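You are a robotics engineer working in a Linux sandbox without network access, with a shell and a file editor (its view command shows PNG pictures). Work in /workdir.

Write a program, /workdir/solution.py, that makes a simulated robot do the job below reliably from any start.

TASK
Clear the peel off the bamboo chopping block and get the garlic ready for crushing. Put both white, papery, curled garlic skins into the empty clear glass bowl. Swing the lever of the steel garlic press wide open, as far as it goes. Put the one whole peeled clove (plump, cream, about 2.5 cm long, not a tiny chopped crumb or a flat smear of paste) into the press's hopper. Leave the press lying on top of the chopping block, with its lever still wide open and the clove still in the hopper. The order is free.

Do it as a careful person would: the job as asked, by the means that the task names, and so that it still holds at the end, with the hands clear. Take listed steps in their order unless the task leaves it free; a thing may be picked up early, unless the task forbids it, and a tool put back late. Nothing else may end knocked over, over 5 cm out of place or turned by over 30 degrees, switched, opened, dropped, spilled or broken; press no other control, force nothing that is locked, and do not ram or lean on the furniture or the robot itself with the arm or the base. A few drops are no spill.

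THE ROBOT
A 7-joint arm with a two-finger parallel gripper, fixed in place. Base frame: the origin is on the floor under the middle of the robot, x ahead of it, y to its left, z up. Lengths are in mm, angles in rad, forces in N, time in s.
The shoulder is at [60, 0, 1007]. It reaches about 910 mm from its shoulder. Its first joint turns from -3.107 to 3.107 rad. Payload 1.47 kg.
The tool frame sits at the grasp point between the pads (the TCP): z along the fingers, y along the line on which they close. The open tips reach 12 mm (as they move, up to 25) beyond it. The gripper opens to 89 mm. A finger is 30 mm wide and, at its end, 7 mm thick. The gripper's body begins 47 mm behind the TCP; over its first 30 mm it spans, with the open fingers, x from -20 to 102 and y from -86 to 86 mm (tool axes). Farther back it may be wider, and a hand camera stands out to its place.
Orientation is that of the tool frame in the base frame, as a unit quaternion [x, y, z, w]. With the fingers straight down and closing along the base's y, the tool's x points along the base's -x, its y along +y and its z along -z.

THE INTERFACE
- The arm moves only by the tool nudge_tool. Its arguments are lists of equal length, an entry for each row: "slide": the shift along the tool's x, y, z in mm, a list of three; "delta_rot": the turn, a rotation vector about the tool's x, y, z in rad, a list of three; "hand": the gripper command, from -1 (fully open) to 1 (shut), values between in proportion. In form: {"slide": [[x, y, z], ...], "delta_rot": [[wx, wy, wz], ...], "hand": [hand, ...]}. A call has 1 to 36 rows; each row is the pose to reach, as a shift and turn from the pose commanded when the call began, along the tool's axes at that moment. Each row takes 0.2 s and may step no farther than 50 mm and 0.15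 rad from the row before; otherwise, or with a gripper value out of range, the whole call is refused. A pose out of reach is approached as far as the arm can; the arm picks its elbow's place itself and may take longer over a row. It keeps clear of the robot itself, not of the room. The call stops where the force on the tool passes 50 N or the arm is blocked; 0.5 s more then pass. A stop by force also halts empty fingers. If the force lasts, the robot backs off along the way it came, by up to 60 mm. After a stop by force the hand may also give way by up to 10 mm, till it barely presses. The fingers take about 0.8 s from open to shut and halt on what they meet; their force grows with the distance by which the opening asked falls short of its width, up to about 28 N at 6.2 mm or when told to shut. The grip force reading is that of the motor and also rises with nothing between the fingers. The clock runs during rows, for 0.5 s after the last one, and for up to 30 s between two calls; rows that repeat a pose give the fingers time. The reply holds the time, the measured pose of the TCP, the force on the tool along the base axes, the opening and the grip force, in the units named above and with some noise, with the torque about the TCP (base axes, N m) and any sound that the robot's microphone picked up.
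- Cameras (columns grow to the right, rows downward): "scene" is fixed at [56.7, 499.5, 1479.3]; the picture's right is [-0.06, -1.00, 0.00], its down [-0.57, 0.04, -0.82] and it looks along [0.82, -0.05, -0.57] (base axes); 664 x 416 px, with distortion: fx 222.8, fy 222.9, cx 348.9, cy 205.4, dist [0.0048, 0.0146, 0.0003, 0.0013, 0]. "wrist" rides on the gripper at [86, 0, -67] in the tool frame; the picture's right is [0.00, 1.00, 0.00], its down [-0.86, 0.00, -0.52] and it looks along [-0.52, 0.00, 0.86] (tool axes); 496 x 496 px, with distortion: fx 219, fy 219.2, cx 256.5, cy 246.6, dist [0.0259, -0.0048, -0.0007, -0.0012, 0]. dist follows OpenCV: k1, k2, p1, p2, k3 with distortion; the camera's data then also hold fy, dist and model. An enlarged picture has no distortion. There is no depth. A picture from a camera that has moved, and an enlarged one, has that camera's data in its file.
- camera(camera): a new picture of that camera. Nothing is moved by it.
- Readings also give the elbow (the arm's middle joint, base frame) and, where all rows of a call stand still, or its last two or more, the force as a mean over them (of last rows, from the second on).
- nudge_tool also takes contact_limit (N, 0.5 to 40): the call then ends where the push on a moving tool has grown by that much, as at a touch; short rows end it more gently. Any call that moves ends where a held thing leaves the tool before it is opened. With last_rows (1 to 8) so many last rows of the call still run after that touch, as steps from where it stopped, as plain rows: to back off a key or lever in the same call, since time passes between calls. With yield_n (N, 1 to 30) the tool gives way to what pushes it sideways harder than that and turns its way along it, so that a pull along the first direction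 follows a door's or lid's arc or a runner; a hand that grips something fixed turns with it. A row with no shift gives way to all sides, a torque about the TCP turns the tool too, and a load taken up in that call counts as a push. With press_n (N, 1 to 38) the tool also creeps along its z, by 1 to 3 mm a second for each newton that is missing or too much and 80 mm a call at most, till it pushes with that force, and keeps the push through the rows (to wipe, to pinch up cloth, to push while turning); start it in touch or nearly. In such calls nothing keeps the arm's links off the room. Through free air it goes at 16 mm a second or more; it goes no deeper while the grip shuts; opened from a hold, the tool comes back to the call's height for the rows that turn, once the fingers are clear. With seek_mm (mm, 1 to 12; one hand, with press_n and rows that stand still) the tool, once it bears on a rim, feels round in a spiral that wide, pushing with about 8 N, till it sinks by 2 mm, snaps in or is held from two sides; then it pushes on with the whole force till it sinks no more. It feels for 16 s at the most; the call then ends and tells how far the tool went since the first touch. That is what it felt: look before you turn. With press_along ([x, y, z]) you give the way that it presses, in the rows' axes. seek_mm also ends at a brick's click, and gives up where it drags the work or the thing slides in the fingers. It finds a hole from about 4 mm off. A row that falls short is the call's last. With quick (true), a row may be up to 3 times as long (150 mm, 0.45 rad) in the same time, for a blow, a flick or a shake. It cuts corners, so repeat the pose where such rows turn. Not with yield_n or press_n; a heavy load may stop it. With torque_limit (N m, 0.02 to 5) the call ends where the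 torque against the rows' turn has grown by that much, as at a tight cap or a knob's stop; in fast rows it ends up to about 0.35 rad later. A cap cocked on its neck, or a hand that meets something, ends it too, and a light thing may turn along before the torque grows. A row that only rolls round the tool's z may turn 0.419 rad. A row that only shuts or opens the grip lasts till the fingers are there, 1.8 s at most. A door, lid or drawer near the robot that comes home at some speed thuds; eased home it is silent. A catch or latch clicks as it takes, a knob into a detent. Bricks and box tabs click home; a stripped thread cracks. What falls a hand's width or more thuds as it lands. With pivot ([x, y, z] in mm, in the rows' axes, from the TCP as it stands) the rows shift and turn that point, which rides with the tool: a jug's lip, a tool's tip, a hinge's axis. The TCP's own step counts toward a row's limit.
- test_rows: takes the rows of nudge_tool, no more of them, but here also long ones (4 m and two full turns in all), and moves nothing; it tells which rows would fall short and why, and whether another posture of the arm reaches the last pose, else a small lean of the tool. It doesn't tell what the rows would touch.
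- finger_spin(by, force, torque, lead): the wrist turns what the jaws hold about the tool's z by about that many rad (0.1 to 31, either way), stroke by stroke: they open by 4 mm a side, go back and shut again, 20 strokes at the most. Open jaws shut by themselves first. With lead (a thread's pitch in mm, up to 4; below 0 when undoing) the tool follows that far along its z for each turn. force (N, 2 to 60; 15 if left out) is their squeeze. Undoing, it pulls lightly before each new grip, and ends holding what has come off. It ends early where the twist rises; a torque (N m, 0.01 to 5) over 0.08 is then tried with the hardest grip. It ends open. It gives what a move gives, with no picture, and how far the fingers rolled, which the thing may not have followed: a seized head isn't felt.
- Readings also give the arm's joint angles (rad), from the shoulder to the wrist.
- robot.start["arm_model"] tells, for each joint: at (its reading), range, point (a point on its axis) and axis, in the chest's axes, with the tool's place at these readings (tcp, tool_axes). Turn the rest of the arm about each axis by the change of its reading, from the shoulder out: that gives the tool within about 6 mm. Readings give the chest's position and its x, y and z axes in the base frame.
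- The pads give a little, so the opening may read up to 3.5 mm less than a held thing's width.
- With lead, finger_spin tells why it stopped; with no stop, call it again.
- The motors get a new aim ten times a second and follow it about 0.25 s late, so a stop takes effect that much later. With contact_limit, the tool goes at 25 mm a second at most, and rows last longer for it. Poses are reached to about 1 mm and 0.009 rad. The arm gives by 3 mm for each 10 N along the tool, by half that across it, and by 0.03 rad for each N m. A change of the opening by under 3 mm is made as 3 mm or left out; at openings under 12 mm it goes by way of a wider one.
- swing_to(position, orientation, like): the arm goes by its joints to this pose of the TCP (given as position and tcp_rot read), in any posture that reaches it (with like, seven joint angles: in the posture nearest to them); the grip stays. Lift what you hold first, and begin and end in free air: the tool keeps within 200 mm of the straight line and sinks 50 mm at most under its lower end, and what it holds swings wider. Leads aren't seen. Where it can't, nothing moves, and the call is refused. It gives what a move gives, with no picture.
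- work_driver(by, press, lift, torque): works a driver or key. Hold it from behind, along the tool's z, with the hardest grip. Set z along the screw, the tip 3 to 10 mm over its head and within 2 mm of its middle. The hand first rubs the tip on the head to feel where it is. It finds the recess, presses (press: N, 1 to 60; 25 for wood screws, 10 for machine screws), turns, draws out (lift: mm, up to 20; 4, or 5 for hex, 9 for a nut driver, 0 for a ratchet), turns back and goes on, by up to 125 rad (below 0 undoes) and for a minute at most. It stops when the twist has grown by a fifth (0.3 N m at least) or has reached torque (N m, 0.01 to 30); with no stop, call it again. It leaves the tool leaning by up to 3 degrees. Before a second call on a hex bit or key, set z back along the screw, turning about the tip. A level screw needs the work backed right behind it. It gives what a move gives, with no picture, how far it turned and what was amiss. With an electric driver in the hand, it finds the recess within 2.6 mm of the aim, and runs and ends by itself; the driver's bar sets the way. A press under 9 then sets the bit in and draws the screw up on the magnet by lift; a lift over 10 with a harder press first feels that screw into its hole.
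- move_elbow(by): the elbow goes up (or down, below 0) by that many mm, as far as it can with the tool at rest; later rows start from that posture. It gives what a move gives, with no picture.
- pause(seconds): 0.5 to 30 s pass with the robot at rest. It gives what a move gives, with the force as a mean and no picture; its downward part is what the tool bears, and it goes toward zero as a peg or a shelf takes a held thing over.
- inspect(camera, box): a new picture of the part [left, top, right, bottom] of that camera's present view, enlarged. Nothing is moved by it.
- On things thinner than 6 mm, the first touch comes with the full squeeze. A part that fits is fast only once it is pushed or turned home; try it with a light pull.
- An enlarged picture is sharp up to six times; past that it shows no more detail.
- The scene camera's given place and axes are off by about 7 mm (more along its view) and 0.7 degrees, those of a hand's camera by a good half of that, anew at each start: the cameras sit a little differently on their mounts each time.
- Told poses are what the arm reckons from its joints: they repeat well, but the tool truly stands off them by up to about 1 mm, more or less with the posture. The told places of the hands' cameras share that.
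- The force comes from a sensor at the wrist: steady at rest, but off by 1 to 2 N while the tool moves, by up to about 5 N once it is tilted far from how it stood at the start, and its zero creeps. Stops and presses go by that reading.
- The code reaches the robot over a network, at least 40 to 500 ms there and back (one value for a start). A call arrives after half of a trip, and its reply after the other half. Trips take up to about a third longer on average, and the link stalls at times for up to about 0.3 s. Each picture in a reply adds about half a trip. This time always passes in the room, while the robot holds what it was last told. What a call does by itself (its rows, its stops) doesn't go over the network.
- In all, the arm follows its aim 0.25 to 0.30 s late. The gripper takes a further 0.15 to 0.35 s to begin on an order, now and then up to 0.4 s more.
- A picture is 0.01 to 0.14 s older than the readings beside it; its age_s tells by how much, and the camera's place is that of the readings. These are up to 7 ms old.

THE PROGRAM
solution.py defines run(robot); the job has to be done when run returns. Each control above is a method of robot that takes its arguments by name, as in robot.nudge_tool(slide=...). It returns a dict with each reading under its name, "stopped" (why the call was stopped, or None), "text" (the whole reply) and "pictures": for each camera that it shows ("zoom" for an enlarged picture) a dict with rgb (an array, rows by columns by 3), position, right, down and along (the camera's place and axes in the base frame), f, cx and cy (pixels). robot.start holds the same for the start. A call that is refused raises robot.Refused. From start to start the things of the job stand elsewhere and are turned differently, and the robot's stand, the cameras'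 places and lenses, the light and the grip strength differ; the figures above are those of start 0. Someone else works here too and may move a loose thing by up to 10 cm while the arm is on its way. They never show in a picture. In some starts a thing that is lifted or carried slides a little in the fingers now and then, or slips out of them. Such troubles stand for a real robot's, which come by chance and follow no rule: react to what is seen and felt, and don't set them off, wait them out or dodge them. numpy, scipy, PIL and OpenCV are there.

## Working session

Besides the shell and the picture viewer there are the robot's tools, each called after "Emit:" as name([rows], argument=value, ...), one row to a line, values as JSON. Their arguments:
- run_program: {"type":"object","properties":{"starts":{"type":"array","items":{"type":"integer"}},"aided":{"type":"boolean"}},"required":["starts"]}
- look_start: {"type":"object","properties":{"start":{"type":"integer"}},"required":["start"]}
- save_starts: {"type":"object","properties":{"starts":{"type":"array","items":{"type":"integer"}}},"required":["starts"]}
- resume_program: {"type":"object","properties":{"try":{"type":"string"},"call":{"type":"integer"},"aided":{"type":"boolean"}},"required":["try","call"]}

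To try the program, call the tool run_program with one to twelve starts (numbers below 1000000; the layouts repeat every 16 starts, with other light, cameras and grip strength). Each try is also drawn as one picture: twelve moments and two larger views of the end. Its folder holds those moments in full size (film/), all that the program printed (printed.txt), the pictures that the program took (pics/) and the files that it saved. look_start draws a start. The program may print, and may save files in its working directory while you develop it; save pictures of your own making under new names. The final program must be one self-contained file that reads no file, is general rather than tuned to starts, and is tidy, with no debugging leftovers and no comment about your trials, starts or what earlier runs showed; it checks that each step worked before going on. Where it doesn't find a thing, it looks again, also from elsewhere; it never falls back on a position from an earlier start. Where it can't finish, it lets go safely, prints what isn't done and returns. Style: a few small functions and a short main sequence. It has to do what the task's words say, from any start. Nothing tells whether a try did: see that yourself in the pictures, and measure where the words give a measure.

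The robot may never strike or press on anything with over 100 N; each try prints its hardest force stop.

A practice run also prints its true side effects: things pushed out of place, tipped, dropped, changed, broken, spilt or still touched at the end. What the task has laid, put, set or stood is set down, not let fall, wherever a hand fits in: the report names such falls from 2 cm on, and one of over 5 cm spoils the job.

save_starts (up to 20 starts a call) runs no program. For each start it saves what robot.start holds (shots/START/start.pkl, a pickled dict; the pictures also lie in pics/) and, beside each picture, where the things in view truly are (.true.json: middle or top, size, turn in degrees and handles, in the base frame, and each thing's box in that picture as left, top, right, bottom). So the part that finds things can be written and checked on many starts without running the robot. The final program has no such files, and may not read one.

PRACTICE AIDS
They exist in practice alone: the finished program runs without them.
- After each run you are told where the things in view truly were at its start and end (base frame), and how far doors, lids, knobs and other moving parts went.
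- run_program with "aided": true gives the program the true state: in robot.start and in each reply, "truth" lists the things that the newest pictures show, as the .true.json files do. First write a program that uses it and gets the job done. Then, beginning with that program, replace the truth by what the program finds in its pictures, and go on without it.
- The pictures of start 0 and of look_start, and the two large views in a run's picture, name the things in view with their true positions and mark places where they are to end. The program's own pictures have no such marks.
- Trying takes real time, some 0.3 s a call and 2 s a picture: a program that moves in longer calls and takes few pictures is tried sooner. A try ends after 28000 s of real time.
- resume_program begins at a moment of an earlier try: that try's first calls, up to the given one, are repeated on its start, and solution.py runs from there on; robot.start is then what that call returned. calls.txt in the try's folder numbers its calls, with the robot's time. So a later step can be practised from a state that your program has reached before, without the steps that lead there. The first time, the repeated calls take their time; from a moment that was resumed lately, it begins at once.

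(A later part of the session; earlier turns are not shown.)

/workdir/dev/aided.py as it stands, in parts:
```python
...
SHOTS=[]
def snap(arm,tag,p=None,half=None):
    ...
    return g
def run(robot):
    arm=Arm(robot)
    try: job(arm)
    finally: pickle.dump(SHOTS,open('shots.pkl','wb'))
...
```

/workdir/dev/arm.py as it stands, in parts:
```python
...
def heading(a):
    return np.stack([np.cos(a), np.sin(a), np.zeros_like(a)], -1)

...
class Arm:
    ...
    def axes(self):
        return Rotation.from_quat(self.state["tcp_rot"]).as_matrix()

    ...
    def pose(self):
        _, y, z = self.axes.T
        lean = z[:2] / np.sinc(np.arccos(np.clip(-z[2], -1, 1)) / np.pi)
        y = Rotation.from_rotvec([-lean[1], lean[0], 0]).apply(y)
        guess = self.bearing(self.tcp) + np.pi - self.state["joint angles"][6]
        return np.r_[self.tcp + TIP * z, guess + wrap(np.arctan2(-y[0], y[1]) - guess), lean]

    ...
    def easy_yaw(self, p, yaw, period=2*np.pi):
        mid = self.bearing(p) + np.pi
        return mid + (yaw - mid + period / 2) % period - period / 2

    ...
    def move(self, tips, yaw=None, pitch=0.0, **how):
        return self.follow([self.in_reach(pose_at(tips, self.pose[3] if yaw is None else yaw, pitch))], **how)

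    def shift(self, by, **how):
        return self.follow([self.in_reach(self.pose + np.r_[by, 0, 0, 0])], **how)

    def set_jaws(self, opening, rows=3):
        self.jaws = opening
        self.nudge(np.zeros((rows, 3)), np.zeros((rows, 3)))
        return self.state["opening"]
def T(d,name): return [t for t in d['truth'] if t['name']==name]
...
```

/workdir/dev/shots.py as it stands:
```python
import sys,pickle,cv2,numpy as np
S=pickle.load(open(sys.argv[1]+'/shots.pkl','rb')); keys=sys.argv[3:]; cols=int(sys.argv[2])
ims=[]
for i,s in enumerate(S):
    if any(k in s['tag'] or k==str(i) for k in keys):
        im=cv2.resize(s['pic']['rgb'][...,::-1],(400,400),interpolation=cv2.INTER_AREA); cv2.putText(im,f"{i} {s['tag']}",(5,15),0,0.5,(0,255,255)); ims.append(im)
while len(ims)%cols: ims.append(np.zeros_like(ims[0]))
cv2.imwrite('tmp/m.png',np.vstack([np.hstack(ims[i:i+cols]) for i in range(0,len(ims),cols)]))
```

```bash
cd /workdir; head -n 11 runs/008_start8/log.txt | cut -c1-170;  cut -c1-170 runs/008_start1/log.txt | grep -v "^  press"; python3 dev/shots.py runs/008_start1 4 press placed prelever swing released open hop end
```

```text
grip 37.8 [742.5 164.  925.1] [196.5   7.    1.8] F [-0.3, -0.4, 0.3] o 0.0 18.8 q [-0.1  0.8  0.6  1.  -0.5  1.3  0.1]
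  lifted 0.0
bowl 44.9 [770.2 -50.5 892. ] [196.7   4.5  -0.6] F [0.0, -0.3, 0.0] o 0.0 18.7 q [-0.3  1.   0.6  0.8 -0.5  1.4 -0.2]
grip 58.6 [753.4 127.7 926. ] [110.    8.    1.7] F [0.6, 0.2, 1.5] o 13.6 23.3 q [-0.   0.8  0.4  1.  -0.3  1.2  1.5]
  lifted 13.2
bowl 66.1 [770.6 -50.4 892.3] [110.    4.9  -0.2] F [-0.1, -0.3, 0.0] o 12.3 22.9 q [-0.2  0.9  0.3  0.9 -0.3  1.3  1.3]
[[779.0, 173.0, 929.0], [772.0, -51.0, 893.0]] [0. 0. 0.]
plan [ -50. -180.   36.] 100.0 rel 90.0 5.0 3.0 [ 25.  77.  15.  20.  17. 117.]
  press [600.0, -212.0, 901.0] -90.0 0 [880.0, 922.0]  lever -0.0 [600.0, -124.0, 916.0]  clove [668.0, 274.0, 930.0] -90.0 0
press 88.9 [ 599.9 -154.8  885.3] [90.2  0.  -0.2] F [-0.5, 0.1, 0.1] o 34.1 22.9 q [-0.6  0.4  0.4  1.7 -0.2  1.1  1.4]
  press [600.0, -213.0, 976.0] -90.0 0 [955.0, 998.0]  lever -0.0 [600.0, -125.0, 992.0]  clove [668.0, 274.0, 930.0] -90.0 0
grip 34.4 [525.7 137.6 934.1] [ 2.198e+02  9.000e-01 -2.000e-01] F [-0.7, -0.2, 13.1] o 0.0 21.8 q [-0.5  0.1  0.8  2.  -0.1  1.1 -0.4]
   STOP row 2: the held thing left the tool;  [-2.6 -1.5 -8.4]
  lifted 0.0
bowl 40.7 [602.9 -26.6 891.5] [ 2.199e+02  0.000e+00 -1.000e-01] F [0.0, 0.0, 0.1] o 0.0 21.7 q [-0.6  0.3  0.6  1.8 -0.2  1.1 -0.6]
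grip 53.0 [583.4 364.2 925.1] [171.7  -0.2   0.2] F [-0.1, 0.0, 0.3] o 12.8 27.6 q [ 0.2  0.7  0.7  1.2 -0.4  1.3  1. ]
  lifted 12.8
bowl 61.0 [603.  -27.2 891.1] [ 1.719e+02  2.000e-01 -1.000e-01] F [0.0, -0.1, -0.1] o 12.8 28.4 q [-0.6  0.3  0.6  1.8 -0.2  1.   0.2]
[[524.0, 134.0, 929.0], [604.0, -26.0, 888.0]] [-104.   25.    0.]
plan [ -60. -170.   36.] 90.0 rel 69.0 15.0 15.0 [  5.  70.  35.  17. 241.  62.]
press 77.0 [ 466.9 -194.7  885.5] [187.9   0.    0. ] F [0.6, -0.1, 0.0] o 33.9 27.7 q [-0.9  0.   0.4  2.2 -0.   0.9 -0.6]
   STOP row 8: the force on the tool changed  [-0.1  0.   3.7]
lever 98.9 [458.7 279.5 962.9] [ 89.7  -0.5 -67.1] F [-0.8, -1.0, -0.7] o 44.4 0.1 q [ 0.8  1.   0.4  0.9 -1.   2.4  2.5]
 100.7 [458.8 279.3 962.9] [ 89.7  -0.3 -67. ] F [-0.5, -0.6, -0.9] o 20.9 27.6 q [ 0.8  1.   0.4  0.9 -1.   2.4  2.5]
 104.0 [ 457.7  190.9 1078.4] [89.9  0.2  3.7] F [0.1, 0.1, -1.7] o 20.9 28.4 q [-0.1 -0.2  0.5  1.8  0.1  1.4  1.9]
 107.5 [ 458.1   53.7 1034.8] [89.7  0.2 74.1] F [0.5, 1.2, 1.6] o 20.9 28.0 q [-0.4  0.1 -0.2  2.1  1.   1.8  0.8]
clove 134.7 [518.5 323.5 923.5] [269.9   0.    0. ] F [0.1, -0.3, -0.1] o 16.8 28.0 q [ 0.3  0.3  0.4  1.7 -0.2  1.1 -0.9]
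   STOP row 5: the force on the tool changed  [-0.2  0.6 15. ]
hop 142.5 [457.8 180.6 953. ] [ 2.698e+02 -1.000e-01  1.000e-01] F [0.2, -0.5, 0.3] o 16.5 27.8 q [ 0.1 -0.1  0.3  2.1  0.   1.1 -1.2]
```

View /workdir/tmp/m.png

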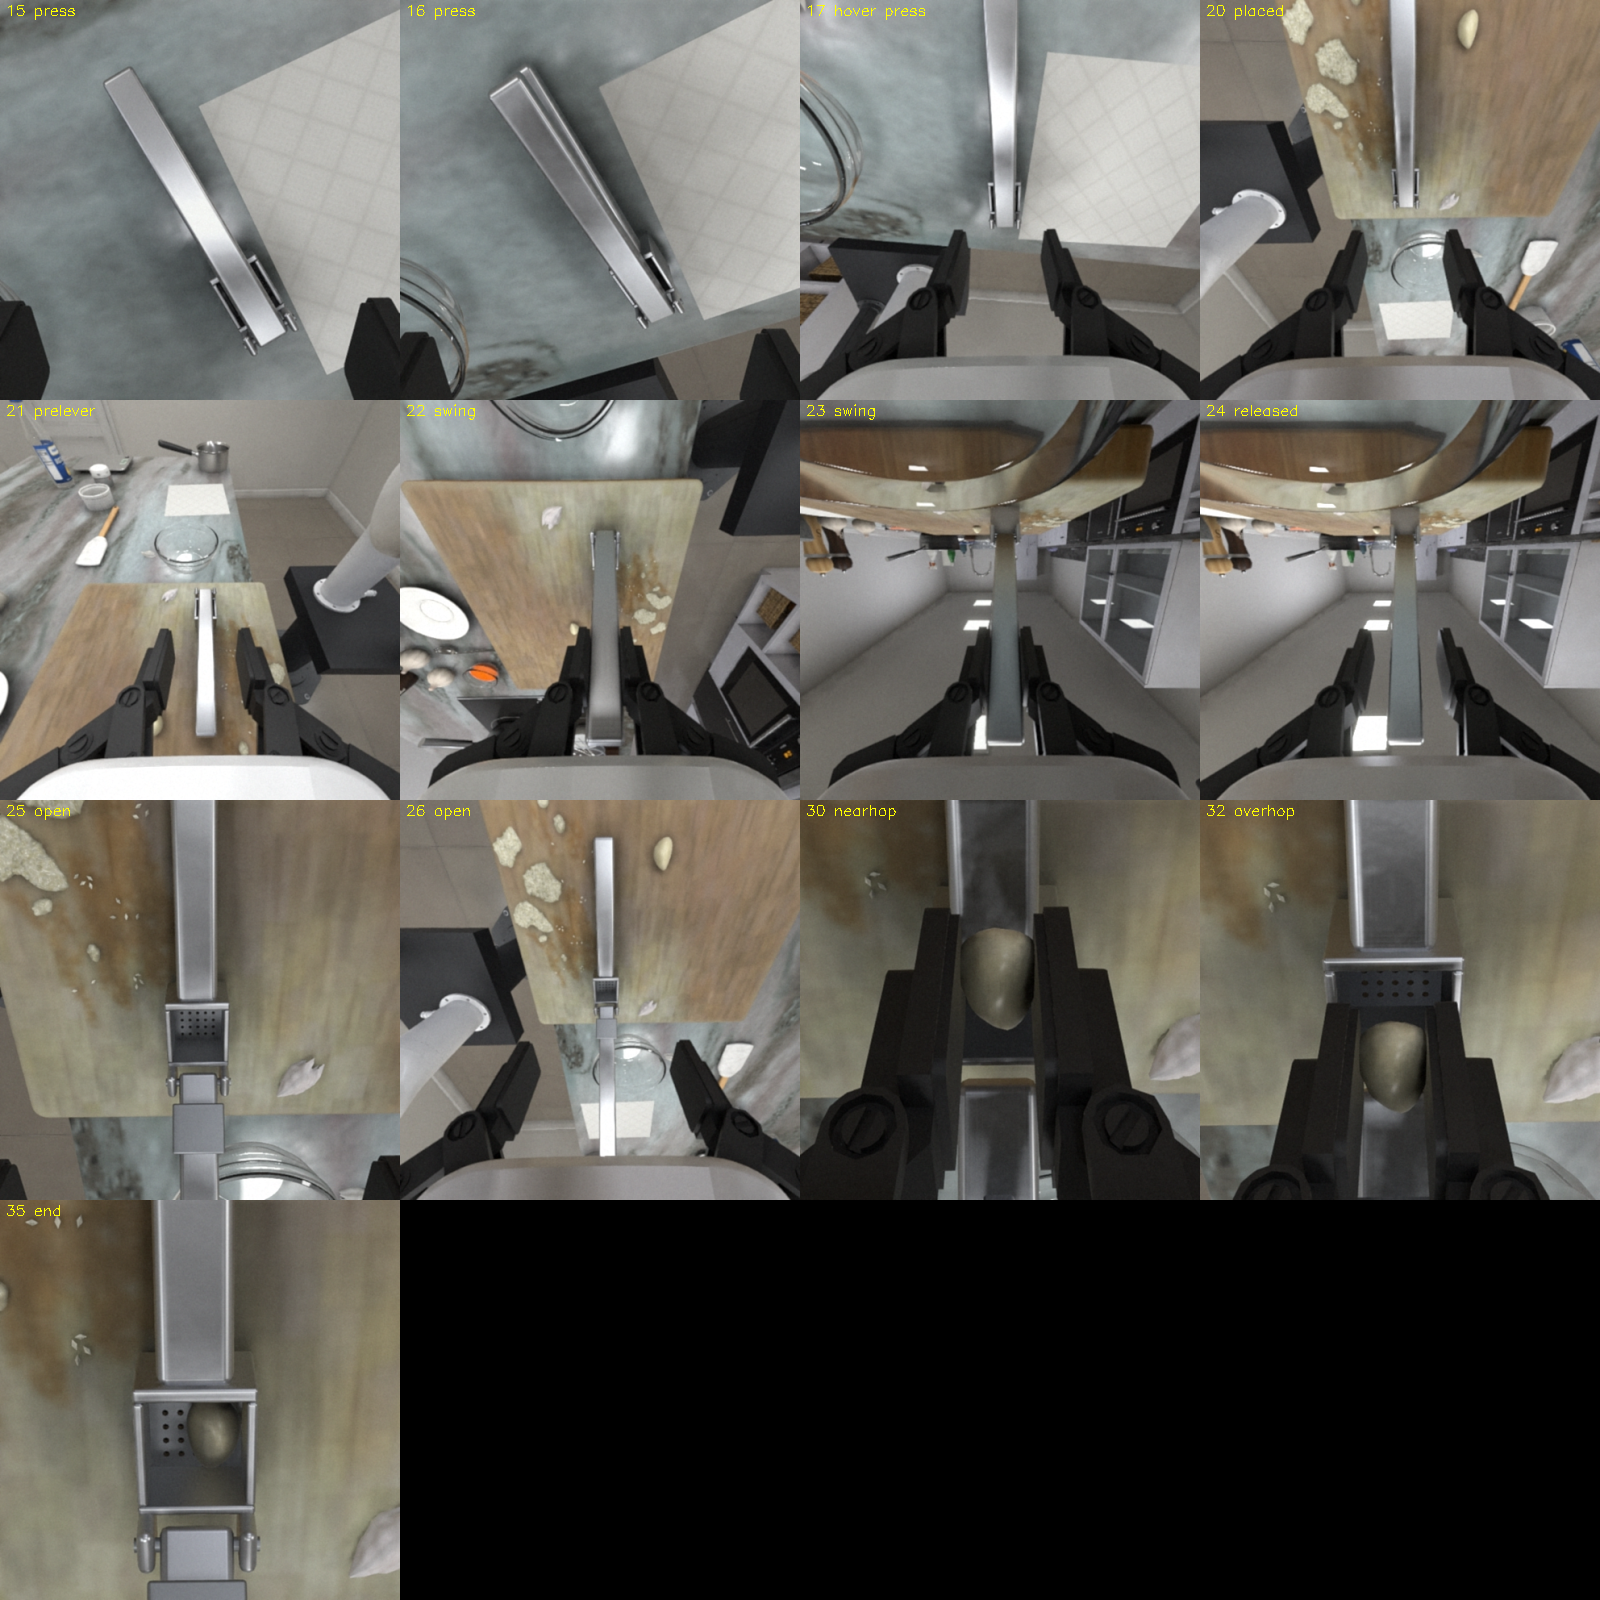

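```bash
cd /workdir; python3 - <<'E'
import pickle
for s in pickle.load(open('runs/008_start1/shots.pkl','rb'))[4:16]:
    print(s['tag'],s['state']['time_s'],[t['centre'] for t in s['truth'] if 'bowl' in t['name']])
s=open('dev/aided.py').read()
open('dev/aidlib.py','w').write(s[:s.index('def run(robot)')])
E
cat > dev/tail.py <<'E'
def run(robot):
    import contextlib,traceback
    arm=Arm(robot)
    with open('log.txt','w') as f, contextlib.redirect_stdout(f):
        try: job(arm)
        except Exception: traceback.print_exc(file=f)
    pickle.dump(SHOTS,open('shots.pkl','wb'))
E
cat > tmp/j.py <<'E'
def job(arm):
    for t in T(arm.robot.start,'garlic skin'):
        c=np.array(t['centre']); y=np.radians(t['yaw'])
        for k in range(4):
            yaw=arm.easy_yaw(c,y+k*np.pi/2); pit=0.72
            arm.move(c+[0,0,150],yaw)
            arm.move(c+[0,0,25]-heading(yaw)*-10,yaw,pit); snap(arm,f'side{k}',c,28)
            arm.move(c+[0,0,150],yaw)
E
cat dev/arm.py dev/aidlib.py tmp/j.py dev/tail.py > solution.py
```

```text
block 23.3 [[603.0, -27.0, 913.0]]
bowl 26.3 [[603.0, -27.0, 913.0]]
top garlic skin 28.2 [[603.0, -27.0, 913.0]]
hover garlic skin 30.4 [[603.0, -27.0, 913.0]]
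held garlic skin 35.3 [[603.0, -27.0, 913.0]]
overbowl 37.5 [[512.0, -6.0, 913.0]]
top garlic skin 46.4 [[499.0, -2.0, 913.0]]
hover garlic skin 49.0 [[499.0, -2.0, 913.0]]
held garlic skin 54.0 [[499.0, -2.0, 913.0]]
overbowl 57.8 [[499.0, -2.0, 913.0]]
bowl 65.7 [[499.0, -2.0, 913.0]]
press 67.5 [[499.0, -2.0, 913.0]]
```

Emit:
run_program(starts=[11], aided=true)

```text
start 11: the program ran to its end; ended at 79 s after 34 calls; force stops 0; side effects: garlic press lever was not taken as far as it goes; picture: runs/009_start11/film.png
truly, at the start (base frame, mm): garlic skin middle [563.0, 246.0, 929.0], turned 161.0 degrees; glass scraps bowl middle [652.0, -240.0, 913.0], turned -124.0 degrees; garlic skin middle [479.0, 128.0, 931.0], turned -49.0 degrees; garlic press lever middle [461.0, -351.0, 916.0], turned to -0.0 degrees (shut 0.0, open 140.0); peeled garlic clove middle [567.0, 174.0, 930.0], turned -90.0 degrees; garlic press hopper top [474.0, -295.0, 885.0], turned -103.0 degrees; garlic press middle [460.0, -356.0, 901.0], turned -103.0 degrees; chopping block top top [568.0, 174.0, 923.0], turned -90.0 degrees; garlic paste middle [422.0, 113.0, 925.0]; garlic paste middle [439.0, 151.0, 925.0]; garlic paste middle [410.0, 181.0, 924.0]
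truly, at the end (base frame, mm): garlic skin middle [563.0, 246.0, 929.0], turned 161.0 degrees; glass scraps bowl middle [652.0, -240.0, 913.0], turned -124.0 degrees; garlic skin middle [479.0, 128.0, 931.0], turned -49.0 degrees; garlic press lever middle [461.0, -351.0, 916.0], turned to -0.0 degrees (shut 0.0, open 140.0); peeled garlic clove middle [567.0, 174.0, 930.0], turned -90.0 degrees; garlic press hopper top [474.0, -295.0, 885.0], turned -103.0 degrees; garlic press middle [460.0, -356.0, 901.0], turned -103.0 degrees; chopping block top top [568.0, 174.0, 923.0], turned -90.0 degrees; garlic paste middle [439.0, 151.0, 925.0]; garlic paste middle [422.0, 113.0, 925.0]; crumb of garlic middle [428.0, 93.0, 925.0], turned -90.0 degrees; crumb of garlic middle [452.0, 68.0, 925.0], turned -90.0 degrees; crumb of garlic middle [466.0, 198.0, 926.0], turned -90.0 degrees; garlic paste middle [410.0, 181.0, 924.0]; crumb of garlic middle [454.0, 214.0, 925.0], turned -90.0 degrees; crumb of garlic middle [465.0, 233.0, 927.0], turned -90.0 degrees
truly, parts that move: garlic press lever turns from 0 (shut) to 140 (open) degrees: -0 at the start, -0 to -0 on the way, -0 at the end; plus key slides from 0 (shut) to 2 (open) mm: -0 at the start, -0 to -0 on the way, -0 at the end; hob power key slides from 0 (shut) to 2 (open) mm: -0 at the start, -0 to -0 on the way, -0 at the end
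```

```bash
cd /workdir; cat runs/009_start11/log.txt; python3 dev/shots.py runs/009_start11 4 side
```

```text
(no output)
```

View /workdir/tmp/m.png

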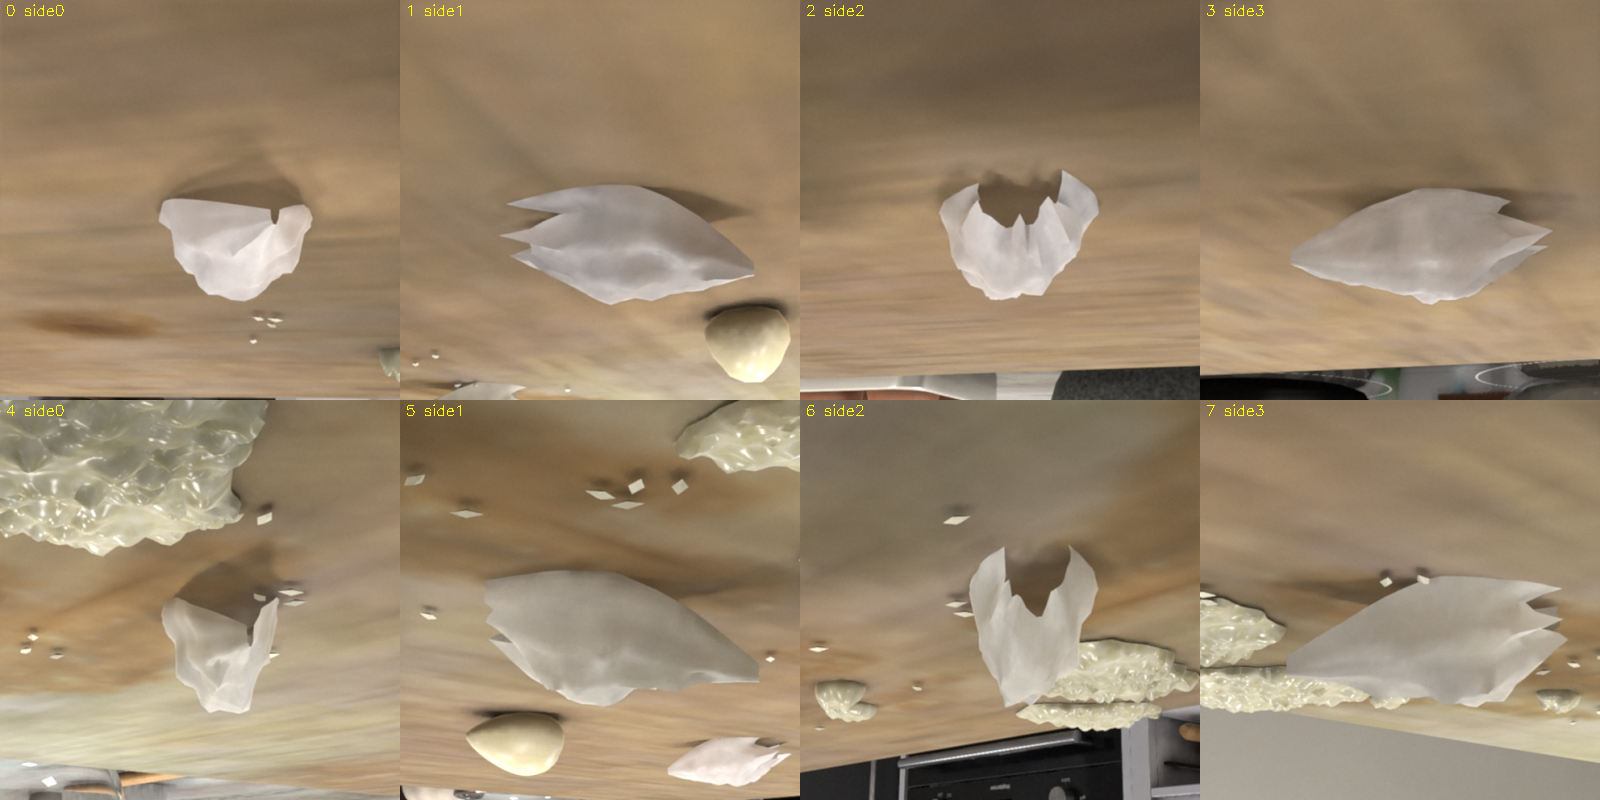

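```bash
cd /workdir; cat > tmp/j.py <<'E'
def job(arm):
    rng=np.random.default_rng(0)
    for t0 in T(arm.robot.start,'garlic skin'):
        home=np.array(t0['centre']); t=t0
        for mode in ['across0','along','across0','along','across0','along','diag','diag']:
            c=np.array(t['centre']); y=np.radians(t['yaw'])+{'across0':0,'along':np.pi/2,'diag':np.pi/4}[mode]+rng.normal(0,0.08)
            yaw=arm.easy_yaw(c,y,np.pi); g=np.r_[c[:2]+rng.normal(0,1,2),923]
            arm.jaws=32 if mode=='across0' else 48
            arm.move(g+[0,0,35],yaw); arm.move(g+[0,0,6],step=15); arm.move(g-[0,0,5],step=2,contact_limit=2)
            z=arm.pose[2]
            if mode!='across0': arm.shift([0,0,3.5])
            o=arm.set_jaws(0); F=arm.state['ft_force']; z1=arm.pose[2]
            arm.shift([0,0,25],step=10); o1=arm.state['opening']
            arm.move(np.r_[home[:2]+[30,0],950],yaw+0.6); arm.move(np.r_[home[:2],950],yaw); o2=arm.state['opening']
            r=snap(arm,mode,arm.pose[:3],35); tt=min(T(r,'garlic skin') or [t],key=lambda x:np.linalg.norm(x['centre']-c))
            print(t0['size'],mode,'z',round(z,1),round(z1,1),'o',o,o1,o2,F,tt['centre'],tt['tilt'],tt['size'])
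            arm.move(np.r_[home[:2],925],step=4,contact_limit=2); arm.set_jaws(o2+14); arm.shift([0,0,60]); arm.set_jaws(89,1)
            r=snap(arm,'x'); t=min(T(r,'garlic skin'),key=lambda x:np.linalg.norm(x['centre']-c)); print('      ->',t['centre'],t['tilt'])
E
cat dev/arm.py dev/aidlib.py tmp/j.py dev/tail.py > solution.py
```

```text
(no output)
```

Emit:
run_program(starts=[11], aided=true)

```text
start 11: the program ran to its end; ended at 337 s after 218 calls; force stops 0; side effects: garlic press lever was not taken as far as it goes; picture: runs/010_start11/film.png
truly, at the start (base frame, mm): garlic skin middle [563.0, 246.0, 929.0], turned 161.0 degrees; glass scraps bowl middle [652.0, -240.0, 913.0], turned -124.0 degrees; garlic skin middle [479.0, 128.0, 931.0], turned -49.0 degrees; garlic press lever middle [461.0, -351.0, 916.0], turned to -0.0 degrees (shut 0.0, open 140.0); peeled garlic clove middle [567.0, 174.0, 930.0], turned -90.0 degrees; garlic press hopper top [474.0, -295.0, 885.0], turned -103.0 degrees; garlic press middle [460.0, -356.0, 901.0], turned -103.0 degrees; chopping block top top [568.0, 174.0, 923.0], turned -90.0 degrees; garlic paste middle [422.0, 113.0, 925.0]; garlic paste middle [439.0, 151.0, 925.0]; garlic paste middle [410.0, 181.0, 924.0]
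truly, at the end (base frame, mm): garlic skin middle [475.0, 273.0, 929.0], turned -95.0 degrees; glass scraps bowl middle [652.0, -240.0, 913.0], turned -124.0 degrees; garlic skin middle [485.0, 126.0, 931.0], turned 165.0 degrees; garlic press lever middle [461.0, -351.0, 916.0], turned to -0.0 degrees (shut 0.0, open 140.0); peeled garlic clove middle [567.0, 174.0, 930.0], turned -90.0 degrees; garlic press hopper top [474.0, -295.0, 885.0], turned -103.0 degrees; garlic press middle [460.0, -356.0, 901.0], turned -103.0 degrees; chopping block top top [568.0, 174.0, 923.0], turned -90.0 degrees; garlic paste middle [440.0, 151.0, 925.0]; garlic paste middle [422.0, 113.0, 925.0]; crumb of garlic middle [428.0, 93.0, 925.0], turned -90.0 degrees; crumb of garlic middle [452.0, 68.0, 925.0], turned -90.0 degrees; crumb of garlic middle [466.0, 198.0, 926.0], turned -90.0 degrees; garlic paste middle [410.0, 181.0, 924.0]; crumb of garlic middle [454.0, 214.0, 925.0], turned -90.0 degrees; crumb of garlic middle [464.0, 232.0, 927.0], turned -93.0 degrees
truly, parts that move: garlic press lever turns from 0 (shut) to 140 (open) degrees: -0 at the start, -0 to -0 on the way, -0 at the end; minus key slides from 0 (shut) to 2 (open) mm: -0 at the start, -0 to -0 on the way, -0 at the end
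```

```bash
cd /workdir; grep -v "force on the tool ch" runs/010_start11/log.txt | cut -c1-170
```

```text
[35.0, 21.0, 13.0] across0 z 922.7 923.1 o 19.2 18.7 18.7 [0.1, 0.4, 1.1] [564.0, 245.0, 956.0] 0 [35.0, 21.0, 13.0]
      -> [564.0, 246.0, 929.0] 1
   STOP row 3: the held thing left the tool;  [-1.   0.2 -9.2]
[35.0, 21.0, 13.0] along z 920.9 933.1 o 23.7 0.0 0.0 [-3.4, -2.6, 12.3] [549.0, 248.0, 928.0] 121 [35.0, 21.0, 13.0]
      -> [540.0, 249.0, 929.0] 124
[35.0, 21.0, 13.0] across0 z 922.6 925.0 o 13.5 12.7 12.7 [-1.4, 0.1, 4.3] [563.0, 246.0, 955.0] 100 [35.0, 21.0, 13.0]
      -> [561.0, 245.0, 928.0] 121
[35.0, 21.0, 13.0] along z 920.8 924.2 o 0.0 0.0 0.0 [0.0, 0.1, -0.2] [537.0, 291.0, 929.0] 1 [35.0, 21.0, 13.0]
      -> [537.0, 291.0, 929.0] 1
[35.0, 21.0, 13.0] across0 z 922.5 923.4 o 17.9 17.9 17.9 [0.4, 0.5, 2.4] [564.0, 247.0, 956.0] 1 [35.0, 21.0, 13.0]
      -> [564.0, 247.0, 929.0] 1
[35.0, 21.0, 13.0] along z 921.1 925.5 o 13.5 13.5 13.5 [-0.5, -1.0, 2.6] [561.0, 247.0, 964.0] 65 [35.0, 21.0, 13.0]
      -> [553.0, 236.0, 929.0] 1
   STOP row 3: the held thing left the tool;  [-1.   0.3 -9.9]
[35.0, 21.0, 13.0] diag z 920.8 927.8 o 14.0 0.0 0.0 [-0.5, -0.5, 4.6] [555.0, 233.0, 929.0] 1 [35.0, 21.0, 13.0]
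      -> [469.0, 263.0, 929.0] 1
   STOP row 3: the held thing left the tool;  [ -2.4  -0.4 -15. ]
[35.0, 21.0, 13.0] diag z 921.1 933.4 o 0.0 0.0 0.0 [-0.7, -1.8, 13.0] [475.0, 273.0, 929.0] 1 [35.0, 21.0, 13.0]
      -> [475.0, 273.0, 929.0] 1
[37.0, 17.0, 16.0] across0 z 922.6 922.9 o 14.0 14.0 14.0 [0.2, 0.6, 1.2] [476.0, 130.0, 958.0] 0 [37.0, 17.0, 16.0]
      -> [475.0, 129.0, 932.0] 10
[37.0, 17.0, 16.0] along z 921.9 925.0 o 33.5 33.5 33.5 [0.4, 0.3, 1.1] [479.0, 129.0, 957.0] 10 [37.0, 17.0, 16.0]
      -> [479.0, 128.0, 932.0] 9
[37.0, 17.0, 16.0] across0 z 922.6 923.0 o 14.3 14.3 14.3 [0.0, -0.4, 1.6] [478.0, 126.0, 959.0] 10 [37.0, 17.0, 16.0]
      -> [482.0, 133.0, 933.0] 7
[37.0, 17.0, 16.0] along z 921.8 925.4 o 32.5 32.5 32.5 [0.2, 0.2, 0.6] [478.0, 128.0, 957.0] 8 [37.0, 17.0, 16.0]
      -> [478.0, 129.0, 932.0] 10
[37.0, 17.0, 16.0] across0 z 922.7 923.2 o 14.8 14.8 14.8 [0.0, -0.2, 1.3] [478.0, 128.0, 960.0] 13 [37.0, 17.0, 16.0]
      -> [480.0, 130.0, 933.0] 7
[37.0, 17.0, 16.0] along z 921.8 925.1 o 0.0 0.0 0.0 [0.2, 0.1, 0.1] [507.0, 188.0, 931.0] 0 [37.0, 17.0, 16.0]
      -> [507.0, 188.0, 931.0] 0
[37.0, 17.0, 16.0] diag z 921.0 924.3 o 13.5 13.5 13.5 [0.1, 0.2, 0.1] [481.0, 121.0, 957.0] 3 [37.0, 17.0, 16.0]
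      -> [481.0, 119.0, 931.0] 0
[37.0, 17.0, 16.0] diag z 921.0 924.5 o 13.3 13.3 13.3 [0.5, 0.2, 0.0] [485.0, 126.0, 957.0] 1 [37.0, 17.0, 16.0]
      -> [485.0, 126.0, 931.0] 0
```

```bash
cd /workdir; cat > dev/view.py <<'E'
from scipy.optimize import least_squares, minimize
from scipy import ndimage

class View:
    """One picture of the hand's camera, with the place it was taken from."""

    def __init__(self, picture, tcp, axes, opening, mount=np.zeros(6)):
        self.rgb, self.tcp, self.axes, self.opening = picture["rgb"], tcp, axes, opening
        self.focal = np.array([picture["f"], picture.get("fy", picture["f"])])
        self.middle = np.array([picture["cx"], picture["cy"]])
        self.dist = np.array(picture.get("dist", np.zeros(5)), float)
        self.told = picture["position"], np.stack([picture[k] for k in ("right", "down", "along")], 1)
        self.remount(mount)
        self.free = self.not_hand()

    def remount(self, mount):
        position, frame = self.told
        self.position = position + frame @ mount[:3]
        self.frame = frame @ Rotation.from_rotvec(mount[3:]).as_matrix()

    def project(self, points):
        local = (points - self.position) @ self.frame
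        flat = np.clip(local[..., :2] / np.maximum(local[..., 2:], 1.0), -2.5, 2.5)
        x, y = flat[..., 0], flat[..., 1]
        k1, k2, p1, p2, _ = self.dist
        r2 = x * x + y * y
        radial = 1 + k1 * r2 + k2 * r2 * r2
        bent = np.stack([x * radial + 2 * p1 * x * y + p2 * (r2 + 2 * x * x),
                         y * radial + 2 * p2 * x * y + p1 * (r2 + 2 * y * y)], -1)
        return bent * self.focal + self.middle

    def sights(self, pixels):
        """Unit rays through pixels, in the camera's axes."""
        lens = np.array([[self.focal[0], 0, self.middle[0]], [0, self.focal[1], self.middle[1]], [0, 0, 1]])
        flat = cv2.undistortPoints(np.reshape(pixels, (-1, 1, 2)).astype(float), lens, self.dist)[:, 0]
        rays = np.c_[flat, np.ones(len(flat))]
        return rays / np.linalg.norm(rays, axis=1, keepdims=True)

    def not_hand(self):
        free = np.ones(self.rgb.shape[:2], np.uint8)
        gap = self.opening / 2
        tip = 14 + np.sqrt(55 ** 2 - (gap - 9) ** 2) - 42
        parts = [((-22, 24), (-95, 95), (-60, -42))]
        for side in (-1, 1):
            parts += [((-18, 18), side * np.array([gap - 2, gap + 10]), (-30, tip)),
                      ((-18, 18), side * np.array([gap - 2, gap + 22]), (-45, tip - 18)),
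                      ((-18, 20), side * np.array([gap - 12, gap + 44]), (-55, tip - 45))]
        for part in parts:
            corners = np.stack(np.meshgrid(*part), -1).reshape(-1, 3) @ self.axes.T + self.tcp
            cv2.fillConvexPoly(free, cv2.convexHull(self.project(corners).astype(np.int32)), 0)
        return free

    def sample(self, image, points):
        pixels = self.project(points).astype(np.float32)
        return cv2.remap(image, pixels[..., 0], pixels[..., 1], cv2.INTER_LINEAR)


def matched_sights(views):
    sift = cv2.SIFT_create(1500, contrastThreshold=0.008)
    found = [sift.detectAndCompute(cv2.cvtColor(v.rgb, cv2.COLOR_RGB2GRAY), v.free) for v in views]
    pairs = []
    for i in range(len(views)):
        for j in range(i):
            best = cv2.BFMatcher().knnMatch(found[i][1], found[j][1], k=2)
            good = [a for a, b in best if a.distance < 0.8 * b.distance]
            if good:
                pairs.append((views[i], views[i].sights([found[i][0][m.queryIdx].pt for m in good]),
                              views[j], views[j].sights([found[j][0][m.trainIdx].pt for m in good])))
    return pairs


def cross_sights(pairs):
    """Where each pair of rays comes closest, and the angle by which they miss."""
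    points, misses = [], []
    for first, a, second, b in pairs:
        a, b, base = a @ first.frame.T, b @ second.frame.T, second.position - first.position
        normal = np.cross(a, b)
        square = np.sum(normal ** 2, 1) + 1e-9
        far_a = np.sum(np.cross(base, b) * normal, 1) / square
        far_b = np.sum(np.cross(base, a) * normal, 1) / square
        points.append((first.position + far_a[:, None] * a + second.position + far_b[:, None] * b) / 2)
        misses.append(normal @ base / np.sqrt(square) / np.hypot(far_a, far_b))
    return np.concatenate(points), np.concatenate(misses)


def calibrate(views):
    pairs = matched_sights(views)
    scale = np.array([3, 3, 3, 0.006, 0.006, 0.006])

    def misses(x, keep):
        for view in views:
            view.remount(x * scale)
        return np.r_[cross_sights(pairs)[1][keep] / 0.0015, x]

    x = np.zeros(6)
    for gate in (0.03, 0.008, 0.004):
        points, miss = cross_sights(pairs)
        keep = (np.abs(miss) < gate) & (np.abs(points[:, 2] - np.median(points[:, 2])) < 120)
        x = least_squares(misses, x, args=(keep,), loss="cauchy", f_scale=gate / 0.004).x
        misses(x, keep)
    return x * scale, cross_sights(pairs)[0][keep]
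E
cat > dev/off.py <<'E'
import sys,glob
for f in ['arm','view']+sys.argv[0:0]: exec(open(f'/workdir/dev/{f}.py').read())
def load(run):
    S=pickle.load(open(run+'/shots.pkl','rb'))
    for s in S:
        st=s['state']; s['v']=View(s['pic'],np.array(st['position']),Rotation.from_quat(st['tcp_rot']).as_matrix(),st['opening'])
    return S
def hit(v,px,z):
    d=v.sights([px])[0]@v.frame.T; return v.position+d*(z-v.position[2])/d[2]
np.set_printoptions(precision=2,suppress=True,linewidth=170)
E
cat > tmp/t.py <<'E'
exec(open('/workdir/dev/off.py').read())
for run in ['007_start8','008_start8','008_start1']:
    S=load('runs/'+run)
    for name,sel in [('survey',lambda t:t=='survey'),('+block',lambda t:t in('survey','block')),('all',lambda t:t in('survey','block','top garlic skin','hover garlic skin','top clove','hover clove','placed','open','hover press','press'))]:
        V=[s['v'] for s in S if sel(s['tag'])]
        for v in V: v.remount(np.zeros(6))
        t=time.time(); m,P=calibrate(V)
        h,e=np.histogram(P[:,2],np.arange(860,950,1.0)); 
        print(run,name,len(V),len(P),m[:3],np.degrees(m[3:]),np.median(P[np.abs(P[:,2]-880)<8,2]),np.median(P[np.abs(P[:,2]-923)<8,2]),round(time.time()-t,1))
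ims=[]
for s in S:
    if s['tag'] in('survey','hover clove','hover press','held clove','swing'):
        im=s['v'].rgb[...,::-1].copy(); im[s['v'].free==0,2]=160; ims.append(cv2.resize(im,(400,400)))
cv2.imwrite('tmp/m.png',np.vstack([np.hstack(ims[:4]),np.hstack(ims[4:8])]))
E
python3 tmp/t.py
```

```text
007_start8 survey 4 557 [-1.57 -0.39 -1.43] [-0.08 -0.16 -0.01] 880.2872207996147 923.669462970774 0.3
007_start8 +block 5 983 [-0.21 -1.19 -0.8 ] [-0.18 -0.28 -0.1 ] 879.1111843441419 923.486839624601 0.4
007_start8 all 17 2547 [-1.52 -1.92  0.77] [-0.21 -0.17 -0.1 ] 878.3862076595371 921.3680371655992 2.2
008_start8 survey 4 560 [-1.92 -0.17 -2.33] [-0.03 -0.1  -0.02] 881.8541756418149 924.2563118795908 0.3
008_start8 +block 5 955 [-0.52 -0.82 -1.35] [-0.11 -0.23 -0.12] 880.0157536094302 923.9134443732562 0.4
008_start8 all 17 2133 [-1.69 -1.31  0.31] [-0.13 -0.12 -0.11] 879.1551069693287 922.1936113684372 2.3
008_start1 survey 4 346 [ 1.38 -3.98 -5.64] [-0.1   0.17  0.29] 881.3183855957138 924.379813602015 0.3
008_start1 +block 5 529 [ 1.09 -3.99 -5.55] [-0.08  0.15  0.34] 881.1132609283982 924.7418358674099 0.4
008_start1 all 17 1547 [ 1.25 -4.51 -4.13] [-0.13  0.12  0.35] 880.5675029819224 923.9472886768374 2.8
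```

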